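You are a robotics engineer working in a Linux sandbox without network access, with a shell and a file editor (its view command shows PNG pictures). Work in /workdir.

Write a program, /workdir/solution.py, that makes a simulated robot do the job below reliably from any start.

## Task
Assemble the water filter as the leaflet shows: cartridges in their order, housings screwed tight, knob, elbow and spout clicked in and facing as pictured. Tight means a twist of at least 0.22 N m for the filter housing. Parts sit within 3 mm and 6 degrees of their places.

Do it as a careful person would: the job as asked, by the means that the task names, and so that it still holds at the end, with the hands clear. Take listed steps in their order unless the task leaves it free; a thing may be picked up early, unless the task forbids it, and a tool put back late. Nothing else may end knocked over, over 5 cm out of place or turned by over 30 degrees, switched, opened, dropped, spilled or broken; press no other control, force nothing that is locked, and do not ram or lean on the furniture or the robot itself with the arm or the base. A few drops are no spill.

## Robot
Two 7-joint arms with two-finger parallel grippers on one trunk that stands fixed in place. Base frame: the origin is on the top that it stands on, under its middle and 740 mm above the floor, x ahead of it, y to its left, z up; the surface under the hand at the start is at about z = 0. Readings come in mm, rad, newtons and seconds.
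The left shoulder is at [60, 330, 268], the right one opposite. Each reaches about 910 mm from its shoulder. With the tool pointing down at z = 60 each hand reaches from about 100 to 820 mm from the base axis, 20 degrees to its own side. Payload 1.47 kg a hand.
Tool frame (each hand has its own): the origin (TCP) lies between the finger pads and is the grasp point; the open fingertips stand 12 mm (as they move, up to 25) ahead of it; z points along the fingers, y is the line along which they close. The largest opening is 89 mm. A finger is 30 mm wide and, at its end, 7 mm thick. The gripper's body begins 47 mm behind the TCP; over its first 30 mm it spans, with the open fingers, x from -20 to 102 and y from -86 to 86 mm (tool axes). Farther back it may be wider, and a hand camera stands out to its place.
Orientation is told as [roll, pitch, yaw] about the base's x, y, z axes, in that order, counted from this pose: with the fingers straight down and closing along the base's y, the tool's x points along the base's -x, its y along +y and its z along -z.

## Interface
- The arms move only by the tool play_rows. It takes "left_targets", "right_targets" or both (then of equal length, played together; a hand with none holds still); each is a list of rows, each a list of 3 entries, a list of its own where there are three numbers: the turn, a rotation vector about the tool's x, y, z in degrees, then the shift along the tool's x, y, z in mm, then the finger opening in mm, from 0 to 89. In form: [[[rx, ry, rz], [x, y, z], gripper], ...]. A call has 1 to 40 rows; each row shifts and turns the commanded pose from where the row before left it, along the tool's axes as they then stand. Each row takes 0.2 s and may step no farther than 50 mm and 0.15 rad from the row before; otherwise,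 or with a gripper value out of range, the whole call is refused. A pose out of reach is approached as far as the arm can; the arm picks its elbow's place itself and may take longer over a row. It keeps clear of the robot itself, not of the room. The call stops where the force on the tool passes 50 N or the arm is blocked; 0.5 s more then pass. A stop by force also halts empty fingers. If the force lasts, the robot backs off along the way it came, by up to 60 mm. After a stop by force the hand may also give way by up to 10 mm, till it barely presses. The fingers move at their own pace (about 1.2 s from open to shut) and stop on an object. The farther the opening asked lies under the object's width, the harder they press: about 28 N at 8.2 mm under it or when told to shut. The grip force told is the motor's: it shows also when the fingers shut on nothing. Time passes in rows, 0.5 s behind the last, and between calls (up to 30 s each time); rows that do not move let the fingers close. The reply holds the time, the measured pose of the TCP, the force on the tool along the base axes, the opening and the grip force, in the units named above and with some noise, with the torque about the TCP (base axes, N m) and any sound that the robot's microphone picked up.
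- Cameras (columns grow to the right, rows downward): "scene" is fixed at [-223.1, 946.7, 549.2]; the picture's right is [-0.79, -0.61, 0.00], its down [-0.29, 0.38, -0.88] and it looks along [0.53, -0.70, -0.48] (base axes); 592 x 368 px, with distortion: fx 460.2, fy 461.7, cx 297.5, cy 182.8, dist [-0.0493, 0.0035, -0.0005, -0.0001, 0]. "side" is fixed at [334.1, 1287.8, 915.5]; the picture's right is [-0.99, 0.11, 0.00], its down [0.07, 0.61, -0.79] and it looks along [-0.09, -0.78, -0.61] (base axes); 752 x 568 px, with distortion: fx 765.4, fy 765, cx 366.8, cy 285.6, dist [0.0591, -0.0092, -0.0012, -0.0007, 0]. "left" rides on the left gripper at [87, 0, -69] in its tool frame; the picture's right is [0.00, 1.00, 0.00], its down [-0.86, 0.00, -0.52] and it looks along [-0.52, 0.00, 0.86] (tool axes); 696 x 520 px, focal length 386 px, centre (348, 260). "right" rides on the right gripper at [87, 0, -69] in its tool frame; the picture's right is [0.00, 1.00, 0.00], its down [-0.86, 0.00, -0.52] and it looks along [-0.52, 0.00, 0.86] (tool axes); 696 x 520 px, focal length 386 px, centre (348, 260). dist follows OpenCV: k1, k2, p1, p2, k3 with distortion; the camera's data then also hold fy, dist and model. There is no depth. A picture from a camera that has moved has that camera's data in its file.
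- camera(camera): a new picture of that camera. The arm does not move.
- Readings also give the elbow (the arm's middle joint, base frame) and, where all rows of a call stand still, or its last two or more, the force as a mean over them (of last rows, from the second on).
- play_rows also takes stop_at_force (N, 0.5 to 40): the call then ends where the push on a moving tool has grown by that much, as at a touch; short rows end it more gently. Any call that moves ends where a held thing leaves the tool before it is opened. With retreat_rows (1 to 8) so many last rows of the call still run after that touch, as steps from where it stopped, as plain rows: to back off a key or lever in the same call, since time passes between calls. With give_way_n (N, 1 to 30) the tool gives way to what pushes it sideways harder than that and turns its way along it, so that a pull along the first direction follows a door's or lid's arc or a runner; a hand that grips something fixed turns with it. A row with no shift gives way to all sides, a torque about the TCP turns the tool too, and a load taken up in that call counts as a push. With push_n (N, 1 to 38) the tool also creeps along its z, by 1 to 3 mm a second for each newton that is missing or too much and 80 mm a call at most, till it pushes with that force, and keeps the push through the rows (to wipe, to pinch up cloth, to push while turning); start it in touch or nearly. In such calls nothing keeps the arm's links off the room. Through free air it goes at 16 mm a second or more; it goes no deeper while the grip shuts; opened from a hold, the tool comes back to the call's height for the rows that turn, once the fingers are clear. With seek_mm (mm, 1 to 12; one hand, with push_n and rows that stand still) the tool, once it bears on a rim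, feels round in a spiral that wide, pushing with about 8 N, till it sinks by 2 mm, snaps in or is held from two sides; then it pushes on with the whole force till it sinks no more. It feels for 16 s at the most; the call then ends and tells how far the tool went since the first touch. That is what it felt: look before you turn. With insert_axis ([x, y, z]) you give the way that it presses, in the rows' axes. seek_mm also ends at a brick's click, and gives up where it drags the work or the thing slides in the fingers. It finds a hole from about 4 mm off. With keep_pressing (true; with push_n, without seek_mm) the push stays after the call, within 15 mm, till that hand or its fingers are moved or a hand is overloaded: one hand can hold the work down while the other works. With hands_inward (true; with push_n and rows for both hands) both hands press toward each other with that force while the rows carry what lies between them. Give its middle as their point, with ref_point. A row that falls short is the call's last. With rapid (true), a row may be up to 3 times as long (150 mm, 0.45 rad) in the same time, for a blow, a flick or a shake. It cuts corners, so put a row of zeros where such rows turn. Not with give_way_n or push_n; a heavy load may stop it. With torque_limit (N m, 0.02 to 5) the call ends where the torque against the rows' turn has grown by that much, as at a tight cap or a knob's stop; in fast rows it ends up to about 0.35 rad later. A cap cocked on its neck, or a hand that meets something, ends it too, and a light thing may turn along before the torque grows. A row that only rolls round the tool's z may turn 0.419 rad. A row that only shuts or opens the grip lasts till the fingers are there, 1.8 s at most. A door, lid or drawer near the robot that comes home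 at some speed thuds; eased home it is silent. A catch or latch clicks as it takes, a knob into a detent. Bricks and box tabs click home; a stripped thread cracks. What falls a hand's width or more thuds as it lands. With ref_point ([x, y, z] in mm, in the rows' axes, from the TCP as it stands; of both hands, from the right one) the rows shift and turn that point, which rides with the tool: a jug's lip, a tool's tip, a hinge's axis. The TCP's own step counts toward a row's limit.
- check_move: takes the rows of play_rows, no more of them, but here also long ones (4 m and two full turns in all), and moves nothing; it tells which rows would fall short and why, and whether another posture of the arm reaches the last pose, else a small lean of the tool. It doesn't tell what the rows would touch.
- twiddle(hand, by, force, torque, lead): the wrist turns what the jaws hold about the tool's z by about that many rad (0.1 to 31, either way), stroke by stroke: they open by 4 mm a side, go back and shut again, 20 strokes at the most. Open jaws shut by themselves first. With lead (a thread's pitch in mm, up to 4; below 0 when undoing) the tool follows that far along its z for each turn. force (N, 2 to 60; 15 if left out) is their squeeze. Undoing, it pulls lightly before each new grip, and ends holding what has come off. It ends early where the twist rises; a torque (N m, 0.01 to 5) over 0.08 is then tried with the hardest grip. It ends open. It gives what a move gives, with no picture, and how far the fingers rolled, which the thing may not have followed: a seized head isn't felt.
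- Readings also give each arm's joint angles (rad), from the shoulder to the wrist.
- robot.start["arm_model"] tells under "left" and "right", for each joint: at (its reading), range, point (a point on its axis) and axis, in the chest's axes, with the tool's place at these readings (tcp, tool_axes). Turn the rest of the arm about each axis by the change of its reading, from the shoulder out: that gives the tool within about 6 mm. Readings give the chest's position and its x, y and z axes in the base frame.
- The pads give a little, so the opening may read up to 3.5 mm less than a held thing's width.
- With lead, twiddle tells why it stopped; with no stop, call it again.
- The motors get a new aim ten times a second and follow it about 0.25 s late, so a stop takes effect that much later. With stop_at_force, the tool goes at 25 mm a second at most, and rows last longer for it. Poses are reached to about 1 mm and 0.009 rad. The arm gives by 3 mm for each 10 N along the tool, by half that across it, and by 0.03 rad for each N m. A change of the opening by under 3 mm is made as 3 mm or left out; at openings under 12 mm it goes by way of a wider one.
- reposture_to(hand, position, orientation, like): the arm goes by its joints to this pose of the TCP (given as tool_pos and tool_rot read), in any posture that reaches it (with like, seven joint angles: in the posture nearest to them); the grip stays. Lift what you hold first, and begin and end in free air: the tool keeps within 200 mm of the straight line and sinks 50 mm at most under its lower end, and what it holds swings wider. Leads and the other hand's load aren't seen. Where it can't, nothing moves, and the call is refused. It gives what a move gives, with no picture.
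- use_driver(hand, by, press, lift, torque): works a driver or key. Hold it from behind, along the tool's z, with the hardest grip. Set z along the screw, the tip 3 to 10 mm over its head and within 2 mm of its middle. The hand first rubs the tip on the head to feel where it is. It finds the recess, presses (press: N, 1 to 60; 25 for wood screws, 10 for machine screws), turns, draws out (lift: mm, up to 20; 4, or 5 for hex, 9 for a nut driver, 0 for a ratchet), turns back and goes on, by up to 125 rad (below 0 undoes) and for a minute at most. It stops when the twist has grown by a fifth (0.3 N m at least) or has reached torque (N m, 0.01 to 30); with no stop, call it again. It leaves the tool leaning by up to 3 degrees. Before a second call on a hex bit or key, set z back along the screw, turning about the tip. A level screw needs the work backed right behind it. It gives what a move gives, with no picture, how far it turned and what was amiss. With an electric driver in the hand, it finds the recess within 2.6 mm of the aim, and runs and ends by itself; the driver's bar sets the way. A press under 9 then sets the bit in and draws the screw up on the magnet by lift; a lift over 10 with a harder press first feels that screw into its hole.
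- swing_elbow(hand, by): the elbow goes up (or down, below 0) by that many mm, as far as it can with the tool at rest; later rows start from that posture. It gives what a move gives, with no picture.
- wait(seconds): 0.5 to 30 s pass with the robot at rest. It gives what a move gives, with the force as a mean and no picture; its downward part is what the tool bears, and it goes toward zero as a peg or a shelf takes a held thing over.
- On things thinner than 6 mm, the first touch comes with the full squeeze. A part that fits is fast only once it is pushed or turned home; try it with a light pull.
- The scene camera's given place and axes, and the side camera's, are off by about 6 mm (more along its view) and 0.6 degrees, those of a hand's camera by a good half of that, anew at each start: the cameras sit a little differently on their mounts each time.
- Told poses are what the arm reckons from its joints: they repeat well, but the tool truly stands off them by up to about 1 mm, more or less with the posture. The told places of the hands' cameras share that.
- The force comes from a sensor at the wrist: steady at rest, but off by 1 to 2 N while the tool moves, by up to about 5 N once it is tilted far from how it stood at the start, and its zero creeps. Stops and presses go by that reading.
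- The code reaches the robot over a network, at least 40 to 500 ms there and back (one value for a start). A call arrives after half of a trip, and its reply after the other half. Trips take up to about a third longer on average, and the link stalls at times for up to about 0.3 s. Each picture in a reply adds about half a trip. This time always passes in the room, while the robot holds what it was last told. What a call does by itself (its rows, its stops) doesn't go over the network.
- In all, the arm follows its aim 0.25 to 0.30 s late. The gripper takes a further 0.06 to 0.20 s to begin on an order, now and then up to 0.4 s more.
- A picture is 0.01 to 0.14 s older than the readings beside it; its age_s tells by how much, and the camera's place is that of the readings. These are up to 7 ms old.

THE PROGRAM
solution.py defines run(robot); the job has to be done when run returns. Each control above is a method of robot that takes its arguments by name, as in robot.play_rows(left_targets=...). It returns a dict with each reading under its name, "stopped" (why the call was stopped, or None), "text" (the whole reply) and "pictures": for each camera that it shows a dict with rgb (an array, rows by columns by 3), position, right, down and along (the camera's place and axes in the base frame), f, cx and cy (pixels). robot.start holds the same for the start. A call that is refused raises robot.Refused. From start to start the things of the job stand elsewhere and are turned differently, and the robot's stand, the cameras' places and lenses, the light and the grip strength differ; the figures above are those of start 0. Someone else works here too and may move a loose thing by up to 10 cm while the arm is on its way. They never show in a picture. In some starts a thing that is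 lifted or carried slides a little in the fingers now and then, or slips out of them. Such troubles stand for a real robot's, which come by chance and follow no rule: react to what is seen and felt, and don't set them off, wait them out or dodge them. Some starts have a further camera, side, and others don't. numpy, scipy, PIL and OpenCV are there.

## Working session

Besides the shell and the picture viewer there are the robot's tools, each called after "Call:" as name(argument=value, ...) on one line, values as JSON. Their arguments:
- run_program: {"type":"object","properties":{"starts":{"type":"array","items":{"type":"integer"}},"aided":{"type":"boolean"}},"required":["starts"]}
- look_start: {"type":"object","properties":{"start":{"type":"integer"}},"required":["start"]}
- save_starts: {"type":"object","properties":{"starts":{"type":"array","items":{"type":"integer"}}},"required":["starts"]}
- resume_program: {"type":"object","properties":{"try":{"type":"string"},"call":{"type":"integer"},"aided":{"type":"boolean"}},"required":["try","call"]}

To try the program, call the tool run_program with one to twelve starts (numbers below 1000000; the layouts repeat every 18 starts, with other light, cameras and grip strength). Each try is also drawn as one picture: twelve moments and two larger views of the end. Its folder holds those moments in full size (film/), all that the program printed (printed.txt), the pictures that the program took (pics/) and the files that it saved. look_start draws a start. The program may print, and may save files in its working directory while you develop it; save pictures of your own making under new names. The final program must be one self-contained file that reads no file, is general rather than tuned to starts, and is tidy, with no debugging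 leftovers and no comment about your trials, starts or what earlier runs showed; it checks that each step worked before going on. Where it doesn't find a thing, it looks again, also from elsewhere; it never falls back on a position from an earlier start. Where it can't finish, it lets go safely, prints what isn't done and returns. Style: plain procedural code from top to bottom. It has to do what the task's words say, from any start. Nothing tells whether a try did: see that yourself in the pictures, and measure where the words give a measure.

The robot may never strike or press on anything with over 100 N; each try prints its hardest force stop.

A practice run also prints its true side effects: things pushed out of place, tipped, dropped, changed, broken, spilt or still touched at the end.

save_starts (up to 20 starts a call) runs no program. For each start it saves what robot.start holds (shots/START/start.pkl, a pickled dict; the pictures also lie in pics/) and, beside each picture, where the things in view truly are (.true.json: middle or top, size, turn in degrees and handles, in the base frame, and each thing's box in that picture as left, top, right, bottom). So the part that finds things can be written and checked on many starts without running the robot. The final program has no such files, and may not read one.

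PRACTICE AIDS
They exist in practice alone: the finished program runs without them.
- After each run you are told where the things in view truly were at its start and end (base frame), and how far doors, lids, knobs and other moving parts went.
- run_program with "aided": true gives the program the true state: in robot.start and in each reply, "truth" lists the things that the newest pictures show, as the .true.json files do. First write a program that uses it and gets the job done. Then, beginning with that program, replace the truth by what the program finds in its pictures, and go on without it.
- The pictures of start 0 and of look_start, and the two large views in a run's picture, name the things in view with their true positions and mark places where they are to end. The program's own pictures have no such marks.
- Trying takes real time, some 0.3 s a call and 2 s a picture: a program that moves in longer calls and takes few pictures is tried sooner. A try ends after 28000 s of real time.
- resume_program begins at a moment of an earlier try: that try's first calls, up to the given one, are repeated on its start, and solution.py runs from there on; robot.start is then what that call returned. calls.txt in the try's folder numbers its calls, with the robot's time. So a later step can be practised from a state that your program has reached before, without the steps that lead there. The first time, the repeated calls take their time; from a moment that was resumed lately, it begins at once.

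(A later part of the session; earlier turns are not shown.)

```bash
cd /workdir && cat src/g_find* src/h_survey*
```

```text
# ---------------------------------------------------------------- finding things by their paint

# Each paint under white light: the ends of a line in (log red/green, log blue/green), how far from that line
# it may lie, and the range of its log brightness (0 is white plastic in full light).
PAINTS = {
    "table": ((0.21, -0.12), (0.38, -0.41), 0.075, -1.65, -0.3),
    "red": ((0.7, -0.12), (1.5, -0.16), 0.14, -3, 1),
    "orange": ((0.52, -0.48), (0.72, -0.9), 0.08, -3, 1),
    "green": ((-0.3, -0.26), (-1.1, -0.72), 0.14, -3, 1),
    "blue": ((-0.2, 0.33), (-0.8, 0.65), 0.15, -3, 1),
    "clear": ((-0.17, 0.13), (0.06, -0.04), 0.06, -1.8, 1),
    "white": ((0, 0), (0.05, -0.09), 0.06, -1.15, 2),
    "black": ((0, 0.03), (0.08, -0.08), 0.1, -5, -1.1),
    "glossy": ((0, 0.03), (0.3, -0.3), 0.13, -5, -1.35),
    "metal": ((0, 0), (0.1, -0.13), 0.07, -1.6, 2),
    "chrome": ((0, 0), (0.14, -0.18), 0.07, -1.6, 2)}
TABLE_TINT = np.array([0.33, -0.31, -1.0], np.float32)


def tints(view):
    red, green, blue = cv2.split(np.log(cv2.GaussianBlur(view["rgb"].astype(np.float32), (0, 0), 0.8) + 4))
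    return np.dstack([red - green, blue - green, (red + green + blue) / 3])


def balance(views):
    """Takes each camera's colour cast from the wood of the table."""
    for hand in {view["hand"] for view in views}:
        seen = np.vstack([tints(view)[::4, ::4].reshape(-1, 3) for view in views if view["hand"] == hand])
        bot["cast"][hand] = np.median(seen[(seen[:, 0] > 0.1) & (seen[:, 0] - seen[:, 1] > 0.25)], 0) - TABLE_TINT
    for view in views:
        for known in [*PAINTS, "wood"]:
            view.pop(known, None)


def paint_map(view, paint):
    """How well each pixel fits this paint, from 0 to 255."""
    if paint not in view:
        a, b, tolerance, darkest, brightest = PAINTS[paint]
        tint = tints(view) - bot["cast"][view["hand"]]
        off, line = tint[..., :2] - np.float32(a), np.float32(b) - np.float32(a)
        off -= np.clip(off @ line / (line @ line), 0, 1)[..., None] * line
        chroma = np.clip(1.5 - np.hypot(off[..., 0], off[..., 1]) / tolerance, 0, 1)
        light = np.clip(0.5 + 4 * np.minimum(tint[..., 2] - darkest, brightest - tint[..., 2]), 0, 1)
        view[paint] = (255 * chroma * light).astype(np.uint8)
    return view[paint]


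def paint_share(views, solids, T, others=()):
    """How well the pictures show the paints of the solids in this pose, from 0 to 1."""
    solids, shares = placed(solids, T), []
    for paint in {solid[3] for solid in solids} - {None}:
        points = np.vstack([inner_points(solid) for solid in solids if solid[3] == paint])
        covers = [solid for solid in solids if solid[3] not in (paint, None)] + list(others)
        for view in views:
            local = apply(inverse(camera_pose(view)), points)
            shown = (sample(clear_of_robot(view), pixels(view, local), 0) > 0) & (local[:, 2] > 20)
            shown &= ~hidden(camera_pose(view)[:3, 3], points, covers)
            shares += list(sample(paint_map(view, paint), pixels(view, local[shown]), 0) / 255)
    return sum(shares) / max(len(shares), 6)


def level_image(view, image, height, corner, shape, cell):
    """The picture laid onto a grid of cells at this height."""
    eye = camera_pose(view)
    if height > eye[2, 3] - 30:
        return np.zeros(shape, image.dtype)
    to_camera = eye[:3, :3].T @ np.c_[cell * Y, cell * X, [corner[0] + cell / 2, corner[1] + cell / 2, height] - eye[:3, 3]]
    lens = np.array([[view["f"], 0, view["centre"][0]], [0, view["f"], view["centre"][1]], [0, 0, 1]])
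    return cv2.warpPerspective(image, lens @ to_camera, tuple(shape[::-1]), flags=cv2.INTER_LINEAR | cv2.WARP_INVERSE_MAP)


def template(kind, rest):
    """Points on top of a resting part, and others just round it that must not show its paint: (pose, points, paints, weights)."""
    low, high = bounds(placed(SHAPES[kind], pose(rest)))
    T = pose(rest, -np.r_[(low + high)[:2] / 2, low[2]])
    solids = [solid for solid in placed(SHAPES[kind], T) if solid[3]]
    step = 5.0 if kind == "base" else 1.5
    grid = lattice(bounds(solids)[0] - [7 * step, 7 * step, 0], bounds(solids)[1] + [7 * step, 7 * step, 0], step)
    owner = np.zeros(grid.shape[:3], int)
    for number, solid in enumerate(solids, 1):
        owner[distance_to(grid.reshape(-1, 3), [solid]).reshape(owner.shape) < 0.2] = number
    top = owner.shape[2] - 1 - (owner[..., ::-1] > 0).argmax(2)
    away, (i, j) = ndimage.distance_transform_edt(~owner.any(2), return_indices=True)
    heights = grid[i, j, top[i, j], 2]
    points = np.dstack([grid[..., 0, :2], ndimage.grey_closing(heights, 31) if kind == "cup" else heights]).reshape(-1, 3)
    paints = np.array([solid[3] for solid in solids])[owner[i, j, top[i, j]] - 1].ravel()
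    inside, beside = away.ravel() == 0, (away.ravel() > 2) & (away.ravel() < 6)
    chosen = []
    for paint in sorted(set(paints)):
        own = inside & (paints == paint)
        off = ndimage.distance_transform_edt(~own.reshape(away.shape)).ravel()
        for zone, sign in ((own, 1), (beside & (off < off[beside].min() + 4), -1)):
            pool = np.random.default_rng(0).permutation(np.flatnonzero(zone))[:36]
            chosen += [(points[k], paint, sign * np.sqrt(own.sum()) / len(pool)) for k in pool]
    points, paints, weights = map(np.array, zip(*chosen))
    return T, points, paints, weights / np.maximum(weights, 0).sum()


def overlaps(kind, T, solids):
    points = np.vstack([inner_points(solid) for solid in placed(SHAPES[kind], T)])
    return (distance_to(points, solids) < -1).mean() > 0.08


def proposals(views, kind, ways, low, high, floors, known, count):
    """For each way of resting, the poses in a rectangle and apart from the known solids where the template fits best."""
    cell, border = (5.0, 44) if kind == "base" else (2.5, 40)
    size = np.ceil((np.array(high) - low) / cell).astype(int)
    grid = (np.array(low) - border * cell, tuple(size + 2 * border), cell)
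    counts, shares, found, least = {}, {}, [], 1.3 if len(views) > 4 else 1

    def share(paint, height):
        if height not in counts:
            counts[height] = sum(level_image(view, clear_of_robot(view), height, *grid).astype(np.float32) for view in views)
        if (paint, height) not in shares:
            total = sum(level_image(view, paint_map(view, paint) * clear_of_robot(view), height, *grid).astype(np.float32) for view in views)
            shares[paint, height] = (total / 255 / np.maximum(counts[height], least)) ** (1.5 if paint == "chrome" else 3)
        return shares[paint, height]

    for rest in ways:
        if (kind, rest.tobytes()) not in world["templates"]:
            world["templates"][kind, rest.tobytes()] = template(kind, rest)
        T, points, paints, weights = world["templates"][kind, rest.tobytes()]
        yaws = range(0, 180, {"base": 4, "spout": 7}.get(kind, 12)) if kind in FACING or abs(rest[2, 2]) < 0.5 else [0]
        peaks = []
        for floor in floors:
            best, best_yaw = np.full(size, -1.0, np.float32), np.zeros(size)
            for yaw in yaws:
                score = np.zeros(size, np.float32)
                steps = np.round(points @ spin(Z, yaw).T / cell).astype(int) + border
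                for (i, j, _), z, paint, weight in zip(steps, points[:, 2], paints, weights):
                    score += np.float32(weight) * share(paint, 4 * round((z + floor) / 4))[i:i + size[0], j:j + size[1]]
                best_yaw[score > best] = yaw
                np.maximum(best, score, out=best)
            peaks += [(best[i, j], best_yaw[i, j], [*(low + (np.array([i, j]) + 0.5) * cell), floor])
                      for i, j in np.argwhere((best == ndimage.maximum_filter(best, 9)) & (best > 0.12))]
        poses = (pose(spin(Z, yaw), place) @ T for _, yaw, place in sorted(peaks, reverse=True)[:60])
        found += islice((T for T in poses if not overlaps(kind, T, known)), count)
    return found


def views_of(views, point, count=6):
    """The views that show this point, the nearest first."""
    local = [apply(inverse(camera_pose(view)), [point]) for view in views]
    shown = [(np.linalg.norm(p), k) for k, p in enumerate(local)
             if p[0, 2] > 20 and sample(clear_of_robot(views[k]), pixels(views[k], p), 0)[0]]
    return [views[k] for _, k in sorted(shown)[:count]]


def confirm(views, kind, T, spread, others=(), about=None, widths=(5, 3, 1.5, 0.8, 0.5)):
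    """Fits a part to the pictures from this pose on. Gives the pose, how sure it is (0 to 1) and how much was seen."""
    T, borne = fit_pose(views, SHAPES[kind], T, spread, widths, others, about)
    painted = paint_share(views, SHAPES[kind], T, others) / (0.4 if kind in ("spout", "cup") else 0.75)
    return T, borne.sum() / max(len(borne), 30) * min(1, painted), len(borne) / len(views)


def apart(kind, T, other):
    return np.linalg.norm(apply(T - other, middle(kind))[:2]) > (45 if kind == "spout" else 22)


def sightings(views, kind, ways, low, high, floors, known, count):
    """The places in a rectangle where the pictures show such a part apart from the known solids, as (sureness, pose)."""
    spread = [3, 3, 0.5, 1, 1, 5] if len(floors) == 1 else [3, 3, 3, 8, 8, 8]
    fitted, found = [], []
    for T in proposals(views, kind, ways, low, high, floors, known + world["fixed"], count + 3):
        near = views_of(views, apply(T, middle(kind)))
        close = [solid for solid in known if np.linalg.norm((solid[0] - T)[:2, 3]) < 150 + solid[1].max()]
        for yaw in ((0, -4, 4) if kind == "spout" else (0,)) if near else ():
            fit, sure, seen = confirm(near, kind, pose(spin(Z, yaw) @ T[:3, :3], T[:3, 3]), spread, close)
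            fitted.append((fit, sure * (0.8 if len(near) == 1 and len(views) > 4 else 1), seen))
            if sure < 0.25:
                break
    for T, sure, seen in sorted(fitted, key=lambda fit: (0.25 - fit[1]) * fit[2]):
        if sure > 0.3 and all(apart(kind, T, other) for _, other in found):
            found.append((sure, T))
    return sorted(found, key=lambda sighting: -sighting[0])


def find(views, kind, low, high, known, count, like=None):
    """Up to so many sightings of a part: resting like this pose or, failing that, in any way and also on other things."""
    found = []
    if like is not None:
        ways = [rest for rest in rests(kind) if any(abs(rest[2, 2] - T[2, 2]) < 0.6 for T in like)]
        found = sightings(views, kind, ways, low, high, [bounds(placed(SHAPES[kind], like[0]))[0][2]], known, count)[:count]
    if len(found) < count or found[-1][0] < 0.52:
        for sure, T in sightings(views, kind, rests(kind), low, high, [0, 11, PLATE], known, count):
            rivals = [k for k, (_, other) in enumerate(found) if not apart(kind, T, other)]
            if all(sure > found[k][0] + 0.1 for k in rivals):
                found = [sighting for k, sighting in enumerate(found) if k not in rivals] + [(sure - 0.1 * bool(like), T)]
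    return sorted((sighting for sighting in found if sighting[0] > 0.3), key=lambda sighting: -sighting[0])[:count]


def as_laid_out(kind):
    """The poses, bar place and yaw, in which such parts are laid out for the job."""
    if kind == "elbow":
        return [pose(spin(X, 90), 8.5 * Z)]
    return [pose(None, {"ring": 11, "spout": 10}.get(kind, 0) * Z)] + [pose(ROLLED)] * (kind == "housing")


def calibrate(hand, views, base):
    """Finds how a hand's camera sits on its mount, from pictures of the base. Gives the base's pose and how sure it is."""
    views = views_of([view for view in views if view["hand"] == hand], apply(base, [0, 0, PLATE]), 9)

    def poses_for(values):
        T = base @ small_move([*values[6:8], 0, 0, 0, values[8]])
        return [inverse(shifted(view["told"], off) @ small_move(values[:6])) @ T for view, off in zip(views, values[9:].reshape(-1, 3))]

    spread = np.r_[5, 5, 5, 0.5, 0.5, 0.5, 10, 10, 3, np.full(3 * len(views), 0.3)]
    values, borne = fit_edges(views, SHAPES["base"], poses_for, spread, (14, 10, 6, 4, 3, 2, 1.5, 1))
    bot["mount"][hand] = small_move(values[:6])
    return base @ small_move([*values[6:8], 0, 0, 0, values[8]]), borne.mean()


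def free_of_things(views, height):
    """The map's cells at this height through which a picture shows the table's wood."""
    for view in views:
        if "wood" not in view:
            view["wood"] = (cv2.GaussianBlur(paint_map(view, "table"), (0, 0), 2.5) > 170) * clear_of_robot(view)
    return sum(level_image(view, view["wood"], height, MAP_CORNER, MAP_SHAPE[:2], FIELD_CELL) for view in views) > 0


def map_table(views):
    """Keeps the arms within the table as far as it has been seen, for it may end at a wall. Gives its near edge."""
    low, high = np.percentile(map_cells()[ndimage.binary_opening(free_of_things(views, 0), np.ones((3, 3)))], [0.2, 99.8], axis=0)
    world["walls"] = np.array([np.minimum(world["walls"][0], low), np.maximum(world["walls"][1], high)])
    return low[0]


def heights_in(views):
    """How high things may stand on the table, going by where the pictures show its wood."""
    free = np.dstack([free_of_things(views, level * FIELD_CELL + 1) for level in range(MAP_SHAPE[2])])
    return np.where(free.any(2), free.argmax(2), MAP_SHAPE[2]) * FIELD_CELL


def map_clutter(views):
    """Maps the other things than the parts."""
    heights = ndimage.grey_closing(np.minimum(heights_in(views), unknown_heights()), (3, 3))
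    heights[map_cells()[..., 0] < map_table(views) + 20] = 0
    world["heights"] = heights
    strike_from_clutter(world["fixed"] + [solid for part in world["parts"] for solid in solids_of(part)])


def strike_from_clutter(solids):
    cells, heights = map_cells().reshape(-1, 2), world["heights"].copy()
    filled = [(T, half, bore and 0, paint) for T, half, bore, paint in solids]
    beside = np.min([distance_to(np.c_[cells, np.full(len(cells), z)], filled) for z in (10, 25, 90)], 0) < 14
    heights[beside.reshape(heights.shape)] = 0
    set_heights(ndimage.grey_opening(heights, (2, 2)))


# ---------------------------------------------------------------- surveying the table

EYE_HEIGHT = 430


def look_down(x, y, hands=HANDS):
    """A picture straight down on a spot, or as near to it as a hand can get. Gives a list of one view or none."""
    spots = [np.array([x, y]) + share * np.array([370 - x, 0.3 * (world["middle"] - y)]) for share in (0, 0.25, 0.5)]
    view = look_from([np.r_[spot, EYE_HEIGHT] for spot in spots], [x, y, 0], hands)
    return [view] if view else []


def views_round(place, eyes, yaws):
    """Pictures of a place from these sides, each from the first of these offsets that a hand can reach."""
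    return list(filter(None, (look_from([place + spin(Z, yaw) @ eye for eye in eyes], place) for yaw in yaws)))


def close_views(place):
    return views_round(place, ([170, 0, 260], [110, 0, 310]), (45, 135, 225, 315))


def find_base(views, low=(100, -600), high=(620, 700), count=1):
    """The base's pose in a rectangle, fitted to so many of the nearest views; None if it does not show."""
    fits = []
    for T, yaw in product(proposals(views, "base", rests("base"), np.array(low), high, [0], world["fixed"], 2), (0, 180)):
        T = T @ pose(spin(Z, yaw))
        on_it = [solid for part in fitted_parts() for solid in placed(SHAPES[part["kind"]], T @ part["seat"])]
        near = views_of(views, T[:3, 3], count)
        if near:
            fits.append(confirm(near, "base", T, [8, 8, 6, 1, 1, 3], on_it, widths=(12, 8, 5, 3, 2, 1.5)))
    T, sure, _ = max(fits, key=lambda fit: fit[1], default=(None, 0, 0))
    return pose(spin(Z, heading(T[:3, 0])), [*T[:2, 3], 0]) if sure > 0.5 else None


def survey_spots(base):
    """The spots to look down on, for each hand those on its side, from the middle outward."""
    spots = [(base[0, 3] + x, base[1, 3] + y) for y in (135, -135, 400, -400) for x in (-150, 90, 330)]
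    return {hand: sorted((spot for spot in spots if (spot[1] > 0) == (hand == "left")),
                         key=lambda spot: (round(abs(spot[1]) / 20), abs(spot[0] - 370))) for hand in HANDS}


def look_for_base():
    """Looks over the table till the base shows. Gives its pose and the views."""
    views = []
    for spots in (((370, -130), (370, 130), (370, 390)), ((370, -390), (520, -130), (520, 260), (220, 130), (370, 600))):
        for x, y in spots:
            views += look_down(x, y, [HANDS[int(y < 0)]])
        balance(views)
        map_table(views)
        base = find_base(views)
        if base is not None:
            return base, views
    raise Trouble("the filter base is nowhere to be seen")


def look_at_base(hand, base, turn):
    """Pictures of the base with the camera rolled four ways."""
    views = []
    for roll, height in ((turn, 340), (turn + 90, 380), (turn + 180, 340), (turn + 270, 380)):
        eyes = [base[:3, 3] + [x, SIDE[hand] * y, height] for x, y in ((0, 0), (0, 80), (60, 80), (0, 160), (0, 240), (-60, 300))]
        views += filter(None, [look_from(eyes, base[:3, 3] + 40 * Z, [hand], [roll, roll + 20, roll - 20])])
    return views


def survey():
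    """Finds the base, learns how the cameras sit, finds the parts and maps what else stands about."""
    base, views = look_for_base()
    world["middle"] = base[1, 3]
    for hand, spots in survey_spots(base).items():
        for x, y in spots:
            if all(np.hypot(*(view["told"][:2, 3] - [x, y])) > 70 for view in views):
                views += look_down(x, y, [hand])
                map_table(views)
        views += look_at_base(hand, base, 0)
    balance(views)
    for hand in HANDS:
        fitted, sure = calibrate(hand, views, base)
        if sure < 0.5:
            more = look_at_base(hand, base, 45)
            again = find_base(more)
            fitted, sure = calibrate(hand, more, base if again is None else again)
        note("calibrated", hand, sure, fitted[:3, 3], heading(fitted[:3, 0]))
        if sure < 0.35:
            raise Trouble(f"the {hand} hand's pictures do not agree on the base")
        base = fitted
    for view in views:
        view.pop("unmasked", None)
    world["base"] = {"kind": "base", "pose": base, "seat": np.eye(4)}
    world["parts"] = [world["base"]]
    for kind, count in KIT.items():
        known = [solid for part in world["parts"] for solid in solids_of(part)]
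        found = find(views, kind, base[:2, 3] - [330, 520], base[:2, 3] + [330, 520], known, count, as_laid_out(kind))
        poses = [T for sure, T in found if sure > 0.4]
        world["parts"] += [{"kind": kind, "pose": T, "seat": None, "last": None, "moves": 0} for T in poses + [None] * (count - len(poses))]
    world["rack"] = [centre_of(part) for part in world["parts"] if part["kind"] == "ring" and part["pose"] is not None]
    map_clutter(views)


def lose(part, last):
    part.update(pose=None, seat=None, last=np.array(last[:2]))
    world["in doubt"] = True


def clutter_height(place):
    return ndimage.map_coordinates(world["heights"], ((place[:2] - MAP_CORNER) / FIELD_CELL - 0.5)[:, None], order=0, mode="nearest")[0]


def spot_part(part, views, low, high, least):
    """Looks for a lost part in these pictures. What stands where other things were mapped counts for less."""
    found = find(views, part["kind"], low, high, other_solids(part), 3) if views else []
    mapped = part["last"] is not None
    sure, T = max(((sure - 0.2 * (mapped and clutter_height(apply(T, middle(part["kind"]))) > 40), T) for sure, T in found),
                  key=lambda sighting: sighting[0], default=(0, None))
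    if sure > least:
        part["pose"] = T
        if not mapped:
            strike_from_clutter(solids_of(part))
    return sure > least


def search(part):
    """Looks for a lost part round where it was last, and then over the whole table."""
    views = []
    if part["last"] is not None:
        for off in ((70, 0), (-50, 80), (-50, -80)):
            views += look_down(*(part["last"] + off))
        if spot_part(part, views, part["last"] - 220, part["last"] + 220, 0.52):
            return True
    base = world["base"]["pose"]
    for hand, spots in survey_spots(base).items():
        for x, y in spots:
            views += look_down(x + world["chance"].uniform(-40, 40), y + world["chance"].uniform(-40, 40), [hand])
    return spot_part(part, views, np.array([-120, base[1, 3] - 750]), np.array([world["walls"][1, 0], base[1, 3] + 750]), 0.38)


def look_round(place):
    """Looks at a place from low down on all sides, to learn how much room there is over the things near it."""
    views = views_round(place, ([280, 0, 230], [240, 0, 300]), range(0, 360, 45))
    set_heights(np.minimum(world["heights"], ndimage.grey_closing(heights_in(views), (3, 3))))


def refit_base(views):
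    """Finds the base anew as these pictures show it; the parts on it go along."""
    base = world["base"]
    others = other_solids(base) + held_solids()
    T, sure, _ = confirm(views, "base", base["pose"], [1.5, 1.5, 0.25, 0.03, 0.03, 0.3], others, widths=(3, 2, 1.2, 0.8, 0.5))
    if sure < 0.35:
        T, sure, _ = confirm(views, "base", base["pose"], [10, 10, 0.25, 0.03, 0.03, 4], others, widths=(12, 8, 5, 3, 1.5, 0.8))
    if sure < 0.35:
        world["in doubt"] = True
        raise Trouble("the base is not where it was")
    move_base(T)


def move_base(T):
    base = pose(spin(Z, heading(T[:3, 0])), [*T[:2, 3], np.clip(T[2, 3], -1.5, 1.5)])
    for part in world["parts"]:
        if part["seat"] is not None:
            part["pose"] = base @ part["seat"]


def held_solids():
    return [solid for hand, part in bot["held"].items() if part for solid in placed(SHAPES[part["kind"]], tool_pose(hand) @ part["in_hand"])]
```

```bash
cd /workdir && cat src/i_plan* src/k_main*
```

```text
# ---------------------------------------------------------------- planning grips and moves

# Where a part may be taken: the grip's middle, the line along which the fingers close, the width there,
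# how far the fingertips should reach past that middle, and what it costs to choose this grip.
CARTRIDGE_GRIPS = [((0, 0, 68), Y, 31.6, 13, 0)]
GRIPS = {
    "ring": [((0, 21, 2.4), Y, 10.3, 2.4, 0)],
    "white cartridge": CARTRIDGE_GRIPS, "black cartridge": CARTRIDGE_GRIPS, "orange cartridge": CARTRIDGE_GRIPS,
    "cap": [((0, 0, 6.5), Y, 39.2, 5, 0)],
    "housing": [((0, 0, 84), Y, 51.2, 14, 0), ((0, 0, 55), Y, 50, 12, 2), ((0, 0, 25), Y, 50, 12, 4)],
    "knob": [((0, 0, 12), Y, 25.8, 8, 0)],
    "cup": [((0, 0, 15), Y, 44, 7, 0)],
    "elbow": [grip for side in (1, -1) for grip in (((8.7, 0, 16), side * X, 34.6, 9, 0), ((4, 0, 16), side * Y, 17, 10, 1),
                                                    ((0, 0, 6.45), side * Z, 40.1, 7, 3))],
    "spout": [grip for side in (1, -1) for grip in (((8, 0, 138), side * Y, 10.2, 16, 0), ((0, 0, 75), side * X, 10.2, 4, 2))]}
# The level on a part that the fingers have to stay above when it is put in its place.
LIP = {"cup": 6, "elbow": 1.5, "white cartridge": 20, "black cartridge": 20, "orange cartridge": 20}
PAD_OFFSETS = np.array(list(product(np.arange(-12, 12.1, 1.5), np.arange(2, 17, 0.5))))


def lowest(kind, T):
    return bounds(placed(SHAPES[kind], T))[0][2]


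def alike(kind, T):
    """The poses in which a round part looks the same as in this one, the first with its y level."""
    if kind in FACING:
        return [T]
    level = np.cross(Z, T[:3, 2]) if abs(T[2, 2]) < 0.9999 else Y
    T = pose(np.c_[np.cross(unit(level), T[:3, 2]), unit(level), T[:3, 2]], T[:3, 3])
    ends = [T] + [T @ pose(INVERTED, 2 * middle(kind))] * (kind == "ring" or "cartridge" in kind)
    return [end @ pose(spin(Z, roll)) for end in ends for roll in range(0, 360, 15)]


def turned_round(T, about):
    return [pose(spin(Z, yaw), about) @ pose(None, -np.asarray(about)) @ T for yaw in range(0, 360, 15)]


def grip_in(grip, turn, aside, floors):
    """The tool's pose in the part's axes for this grip and turn, about so far aside, with the fingers above each floor.

    A floor is (its upward direction in the part's axes, its level). Also gives what the grip lacks; None if there is none.
    """
    centre, _, width, depth, cost = grip
    tips = centre + np.c_[-PAD_OFFSETS[:, 0], 0 * PAD_OFFSETS[:, 0], PAD_OFFSETS[:, 1]] @ turn.T
    lack = cost + abs(aside) / 2.5 + ((PAD_OFFSETS[:, 0] - aside) / 12) ** 2 + 3 * (1 - PAD_OFFSETS[:, 1] / depth) ** 2
    for up, level in floors:
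        lack[tips @ up - 15 * abs(turn[:, 0] @ up) - (width / 2 + 12) * abs(turn[:, 1] @ up) < level + 1.3] = np.inf
    best = lack.argmin()
    return (pose(turn, tips[best] - fingertip(width) * turn[:, 2]), lack[best]) if np.isfinite(lack[best]) else None


def way_at(kind, T, in_hand, rise):
    """The tool's poses for a part resting in this pose: drawn back, gripping, and with the part lifted clear."""
    tool = T @ inverse(in_hand)
    return [shifted(tool, 120 * unit(0.6 * Z - tool[:3, 2])), tool, shifted(tool, rise * Z)]


def rise_from(part, T):
    """How far the part has to go up from this pose to be above all that stands near."""
    near = [bounds([solid])[1][2] for solid in other_solids(part, np.inf) if np.linalg.norm((solid[0] - T)[:2, 3]) < 110]
    return max(45, max([CRUISE_HEIGHT + 10] + [top + 30 for top in near]) - lowest(part["kind"], T))


def best_way(hand, part, poses, in_hand, width, taking, rise):
    """Of these poses of the part, the one where the hand can best take or leave it: (cost, joints, way, pose) or None."""
    kind = part["kind"]
    balls = hand_balls((wide_for if taking else loose_for)(kind, width))
    back, tool, _ = way_at(kind, poses[0], in_hand, rise)
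    for share in (0, 0.2, 0.4):
        if (distance_to(apply(tool + share * (back - tool), balls[:, :3]), placed(SHAPES[kind], poses[0])) < balls[:, 3] - 1).any():
            return None
    ways = [way_at(kind, T, in_hand, rise)[::1 if taking else -1] for T in poses]
    found = reach(hand, ways, np.vstack([balls, hand_balls(width)[len(BODY_BALLS):]]), part)
    return found and (found[0], found[1], ways[found[2]], poses[found[2]])


def wide_for(kind, width):
    """How wide the fingers are opened to come down round a part."""
    return 22 if kind == "ring" else width + 11


def loose_for(kind, width):
    """How wide they are opened to let it go."""
    return 14 if kind == "ring" else width + 10


def plan_move(part, targets, lean=100, lip=0):
    """The best way to take a part and leave it in one of these poses, which all stand alike; None if there is none.

    The hand may lean by so many degrees there, and its fingers stay above the lip, a level on the part.
    """
    kind, sources = part["kind"], alike(part["kind"], part["pose"])
    floor, options = lowest(kind, part["pose"]), []
    for grip, angle in product(GRIPS[kind], range(-180, 180, 15)):
        ahead = spin(grip[1], angle) @ (X if grip[1][2] else -Z)
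        turn = np.c_[np.cross(grip[1], ahead), grip[1], ahead]
        level = [T for T in sources if abs(T[2, :3] @ grip[1]) < 0.2 and T[2, :3] @ ahead < 0.1]
        level = [T for T in level if abs(T[2, :3] @ ahead - min(T[2, :3] @ ahead for T in level)) < 0.15]
        leans = [np.degrees(np.arccos(np.clip(-T[2, :3] @ ahead, -1, 1))) for T in level[:1] + targets[:1]]
        if not level or leans[1] > lean + 2 or abs(targets[0][2, :3] @ grip[1]) > 0.2 or kind == "ring" and leans[0] > 10:
            continue
        floors = [(level[0][2, :3], floor - level[0][2, 3]), (targets[0][2, :3], lip or lowest(kind, targets[0]) - targets[0][2, 3])]
        grips = [grip_in(grip, turn, 0, [])] if kind == "ring" else [grip_in(grip, turn, aside, floors) for aside in (0, 8, -8)]
        for tool, lack in filter(None, grips):
            cost = lack + sum((angle / 45) ** 2 for angle in leans) / 2 + leans[1] / 15 * (lean < 60)
            options.append((cost + world["chance"].uniform(0, world["unrest"]), grip[2], inverse(tool), level))
    best, rises = None, [rise_from(part, T) for T in (part["pose"], targets[0])]
    for number, (cost, width, in_hand, level) in enumerate(sorted(options, key=lambda option: option[0])):
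        for hand in HANDS:
            total = cost + 0.5 * (not is_parked(other_hand(hand)))
            if best and (total + 1.5 > best["cost"] or number > best["number"] + 3):
                continue
            take = best_way(hand, part, level, in_hand, width, True, rises[0])
            leave = take and best_way(hand, part, targets, in_hand, width, False, rises[1])
            if leave and (best is None or total + take[0] + leave[0] < best["cost"]):
                best = {"cost": total + take[0] + leave[0], "number": best["number"] if best else number, "hand": hand,
                        "width": width, "in_hand": in_hand, "take": take, "leave": leave, "end": "table"}
    return best


def free_spots(part, away_from=()):
    """Places on the table with room all round, the roomiest and nearest first."""
    base = world["base"]["pose"][:2, 3]
    spots = lattice(np.r_[90, base[1] - 520], np.r_[base[0] + 300, base[1] + 520], 20).reshape(-1, 2)
    for place, distance in [(place, 170) for place in away_from] + [(place, 95) for place in world["rack"]]:
        spots = spots[np.linalg.norm(spots - place[:2], axis=1) > distance]
    solids = world["fixed"] + [solid for other in world["parts"] if other is not part for solid in solids_of(other)]
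    room = np.min([np.minimum(distance_to(points, solids, 110.0), clutter_distance(points))
                   for points in (np.c_[spots, np.full(len(spots), z)] for z in (10, 90))], 0)
    here = centre_of(part)[:2] if part["pose"] is not None else base
    cost = np.linalg.norm(spots - here, axis=1) / 12 + np.linalg.norm(spots - base, axis=1) / 20 - room
    cost += world["chance"].uniform(0, 15, len(spots))
    chosen = []
    for k in np.argsort(cost):
        if room[k] > (60 if part["kind"] in ("housing", "spout") else 42) and all(np.linalg.norm(spots[k] - spot) > 90 for spot in chosen):
            chosen.append(spots[k])
    return chosen[:8]


def resting_at(kind, turn, spot):
    """The poses of a part that rests on this spot of the table like this, at any yaw."""
    T = pose(turn, np.r_[spot, 0] - turn @ middle(kind) * [1, 1, 0])
    T = shifted(T, -lowest(kind, T) * Z)
    return turned_round(T, np.r_[spot, 0])


def lies_under(part):
    """The loose parts that lie on this one or lean over it."""
    return [other for other in world["parts"] if other is not part and other["pose"] is not None and other["seat"] is None
            and any(overlaps(part["kind"], shifted(part["pose"], up * Z), solids_of(other)) for up in (6, 12, 25, 50))
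            and centre_of(other)[2] > centre_of(part)[2]]


# ---------------------------------------------------------------- the job

def seat_at(place, height, facing=0):
    return pose(spin(Z, facing), [*place, height])


# The leaflet's steps in their order, each with its parts and their poses on the base.
STEPS = [[("ring", seat_at(neck, PLATE)) for neck in NECKS],
         [(colour + " cartridge", seat_at(neck, PLATE)) for colour, neck in zip(("white", "black", "orange"), NECKS)],
         [("cap", seat_at(neck, 111)) for neck in NECKS],
         [("housing", seat_at(neck, 36)) for neck in NECKS],
         [("knob", seat_at(SHAFT, 38)), ("cup", seat_at(DRIP_RING, PLATE))],
         [("elbow", seat_at(INLET, 48, 90)), ("spout", seat_at(OUTLET, 34, 180))]]
MOST_TROUBLES = 9


def plan_fitting(part, seat, any_facing=False):
    """The move that puts a part in its seat, or only sets it into its socket facing any way."""
    kind = part["kind"]
    T = shifted(world["base"]["pose"] @ seat, FITS[kind][1] * Z)
    targets = turned_round(T, T[:3, 3]) if any_facing or kind not in FACING else [T]
    plan = plan_move(part, targets, 100 if any_facing else FITS[kind][2], LIP.get(kind, 0))
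    return plan and {**plan, "end": "socket" if any_facing else "seat"}


def best_with_sequel(part, plans, plan_sequel):
    """Of these moves, the one that costs least together with what has to follow it."""
    was, options = part["pose"], []
    for plan in filter(None, plans):
        part["pose"] = plan["leave"][3]
        sequel = plan_sequel()
        part["pose"] = was
        if sequel:
            options.append({**plan, "cost": plan["cost"] + sequel["cost"]})
    return min(options, key=lambda option: option["cost"], default=None)


def plan_standing(part, seat, spots):
    """A move that stands the part up, in its socket or on one of these spots, so that the next one can fit it."""
    if part["kind"] in FACING:
        plans = [plan_fitting(part, seat, any_facing=True)]
    else:
        plans = [plan_move(part, resting_at(part["kind"], UPRIGHT, spot)) for spot in spots]
    return best_with_sequel(part, plans, lambda: plan_fitting(part, seat))


def plan_laying(part, seat, spots):
    """A move that lays the part on its side on one of these spots, turned so that it can be stood up from there."""
    turns = [spin(X, 90), spin(X, -90)] if part["kind"] in FACING else [ROLLED] * (part["kind"] != "ring")
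    for spot, turn in product(spots, turns):
        plans = [plan_move(part, [T]) for T in resting_at(part["kind"], turn, spot)[::2]]
        plan = best_with_sequel(part, plans, lambda: plan_fitting(part, seat) or plan_standing(part, seat, [spot]))
        if plan:
            return plan
    return None


def plan_clearing(part, away_from):
    """A move that takes a part out of the way, to rest as it does now."""
    turn = max(rests(part["kind"]), key=lambda rest: rest[2] @ part["pose"][2, :3])
    spots = [] if part["kind"] in FACING and turn[2, 2] > 0.5 else free_spots(part, away_from)
    return next(filter(None, (plan_move(part, resting_at(part["kind"], turn, spot)) for spot in spots)), None)


def ways_to_draw(part, seat):
    """The clear shifts of a ring, along its rack or else over the table, after which a hand can fit it."""
    was = part["pose"]
    places = world["rack"] if 6 < was[2, 3] < 16 else free_spots(part)
    for by in sorted((np.r_[place[:2] - was[:2, 3], 0] for place in places), key=np.linalg.norm):
        if np.linalg.norm(by) > 30 and room_gap(apply(was, 8 * Z) + np.linspace(0.3, 1, 12)[:, None] * by, 28, part) > 0:
            part["pose"] = shifted(was, by)
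            plan, part["pose"] = plan_fitting(part, seat), was
            if plan:
                yield by


def carry_out(part, seat, plan):
    """Takes the part and leaves it as planned. In its seat, it is made fast and checked."""
    hand, kind = plan["hand"], part["kind"]
    part["moves"] += 1
    take(part, plan)
    if plan["end"] == "table":
        return put_down(hand, plan["leave"])
    T = put_on_base(hand, plan["leave"])
    if plan["end"] == "socket":
        return let_go(hand, T)
    if kind in CLICKING:
        click_in(hand, tool_pose(hand))
    tight = kind != "housing" or screw_on(hand, world["base"]["pose"] @ seat)
    let_go(hand, T)
    if not tight:
        raise Trouble("the housing does not come tight")
    check_fitting(hand, part, seat)


def clear_away(part, places):
    plan = plan_clearing(part, places)
    if plan:
        carry_out(part, None, plan)
    return bool(plan)


def find_missing(kind):
    """Looks for a part that is not in sight: under the parts that stand raised, and all over the table."""
    part = next(part for part in world["parts"] if part["kind"] == kind and part["seat"] is None)
    for other in loose_parts():
        place = centre_of(other)
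        if lowest(other["kind"], other["pose"]) > 4 and other["kind"] not in ("ring", "spout") and clear_away(other, [place]):
            part["last"] = place[:2]
            break
    if not search(part):
        raise Trouble(f"no {kind} is to be seen")


def advance(kind, seat):
    """Makes the next move that brings such a part nearer to this seat. Tells whether there was one."""
    if all(part["kind"] != kind for part in loose_parts()):
        find_missing(kind)
    free = [part for part in loose_parts() if part["kind"] == kind and not lies_under(part)]
    axis = apply(world["base"]["pose"] @ seat, np.arange(0, 60, 5)[:, None] * Z)
    for part in loose_parts():
        if distance_to(axis, solids_of(part)).min() < bounds(SHAPES[kind])[1][1]:
            if part["kind"] != kind and clear_away(part, axis[:1]):
                return True
            if part["kind"] == kind == "ring" and np.linalg.norm((centre_of(part) - axis[0])[:2]) < 8 and press_ring(part, seat):
                return True
            if part["kind"] == kind:
                free = [part]
    for planner in (lambda part: plan_fitting(part, seat), lambda part: plan_standing(part, seat, free_spots(part)),
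                    lambda part: plan_laying(part, seat, free_spots(part)[:4])):
        options = [(plan["cost"], k, plan) for k, plan in enumerate(map(planner, free)) if plan]
        if options:
            _, k, plan = min(options)
            carry_out(free[k], seat, plan)
            return True
    return kind == "ring" and any(draw_ring(part, by) for part in free for by in ways_to_draw(part, seat))


def make_room(kind, seat):
    """Where no hand can get at a part or its seat, looks how much room there really is, or moves a neighbour."""
    ours = [part for part in loose_parts() if part["kind"] == kind]
    for part in ours:
        if not part.get("looked round") and clutter_distance(centre_of(part)[None] + 70 * Z)[0] < 90:
            part["looked round"] = True
            return look_round(centre_of(part))
    places = [centre_of(part) for part in ours] + [apply(world["base"]["pose"], seat[:3, 3])]
    others = [(min(np.linalg.norm((centre_of(other) - place)[:2]) for place in places), other)
              for other in loose_parts() if other["kind"] != kind]
    for distance, other in sorted(others, key=lambda near: near[0] + 60 * near[1]["moves"]):
        if distance < 150 and clear_away(other, places):
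            return
    raise Trouble(f"no hand can get at the {kind}")


def open_seats(step):
    return [(kind, seat) for kind, seat in step if all(part["seat"] is not seat for part in world["parts"])]


def inspect():
    """Looks at the base from four sides, to see where it stands and whether the parts that show on it are still home."""
    place = world["base"]["pose"][:3, 3]
    views = close_views(place + 50 * Z)
    try:
        refit_base(views)
    except Trouble:
        base = find_base(views, place[:2] - 200, place[:2] + 200, 4)
        move_base(look_for_base()[0] if base is None else base)
        views = close_views(world["base"]["pose"][:3, 3] + 50 * Z)
        refit_base(views)
    housed = [part["seat"][1, 3] for part in fitted_parts() if part["kind"] == "housing"]
    for part in fitted_parts():
        if part["kind"] == "housing" or part["seat"][1, 3] not in housed:
            check_seat(part, views)
    return views


def fell_on_its_seat(part, views):
    """Whether a lost part has dropped just where it was to go. One that is not screwed or clicked may then be home."""
    loose = part["kind"] in ("housing", *CLICKING)
    for kind, seat in open_seats(chain(*STEPS)):
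        if kind == part["kind"]:
            if is_seated(part, shifted(seat, loose * FITS[kind][1] * Z), views) and not loose:
                part["seat"] = seat
            if part["pose"] is not None:
                return True
    return False


def catch_up():
    """Checks the work so far, and finds the parts that got lost."""
    views = inspect()
    world["in doubt"] = False
    for part in world["parts"]:
        if part["pose"] is None and part["last"] is not None and not fell_on_its_seat(part, views) and not search(part):
            part["last"] = None


def draw_up(hand):
    """Lifts a hand, with what it holds, over the things on the table."""
    balls = riding_balls(hand)
    low = (apply(tool_pose(hand), balls[:, :3])[:, 2] - balls[:, 3]).min()
    if low < 150:
        way = Z if bot["held"][hand] else unit(0.6 * Z - tool_pose(hand)[:3, 2])
        nudge(hand, min((150 - low) / way[2], 80) * way, 8)
        nudge(hand, max(0, 150 - low - 80 * way[2]) * Z, 8)


def places_to_leave(hand):
    """Ways to put the held part back where it came from, or else on a free spot."""
    part = bot["held"][hand]
    kind = part["kind"]
    turns = [turn for turn in rests(kind) if kind not in FACING or abs(turn[2, 2]) < 0.5]
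    elsewhere = (best_way(hand, part, resting_at(kind, turn, spot), part["in_hand"], part["width"], False, CRUISE_HEIGHT + 10)
                 for turn, spot in product(turns, free_spots(part)))
    return chain([part["home"]], filter(None, elsewhere))


def recover(hand):
    """Gets a hand free and up after a trouble."""
    for leg in islice(places_to_leave(hand), 4) if bot["held"][hand] else [None]:
        try:
            draw_up(hand)
            check_load(hand)
            if bot["held"][hand]:
                put_down(hand, leg)
            return
        except Trouble as trouble:
            print(trouble)


def assemble():
    """Makes move after move for the first of the leaflet's steps that is not done, till none is left or too much goes wrong."""
    troubles = np.zeros(len(STEPS), int)
    for move_number in range(120):
        number = next((k for k, step in enumerate(STEPS) if open_seats(step)), -1)
        if troubles[number] > MOST_TROUBLES or any(bot["held"].values()):
            return
        world["unrest"] = 0.6 * troubles[number]
        seats = open_seats(STEPS[number])
        try:
            if world["in doubt"] or not seats:
                catch_up()
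                if not any(map(open_seats, STEPS)):
                    return
            elif not any(advance(kind, seat) for kind, seat in seats):
                make_room(*seats[0])
        except Trouble as trouble:
            print(trouble)
            troubles[number] += 1
            for hand in HANDS:
                recover(hand)


def withdraw(hand):
    """Lowers what the hand still holds till it rests, lets go, and parks the arm."""
    if bot["held"][hand]:
        nudge(hand, -tool_pose(hand)[2, 3] * Z, 4, touch=3)
        let_go(hand, tool_pose(hand) @ bot["held"][hand]["in_hand"])
    park(hand)


def run(robot):
    begin(robot)
    for attempt in range(2):
        try:
            survey()
            assemble()
            break
        except Trouble as trouble:
            print(trouble)
    for hand in HANDS:
        try:
            withdraw(hand)
        except Trouble as trouble:
            print(trouble)
    left = [kind for step in STEPS for kind, _ in open_seats(step)]
    print("Not in place: " + ", ".join(left) if left else "The water filter is assembled.")
```

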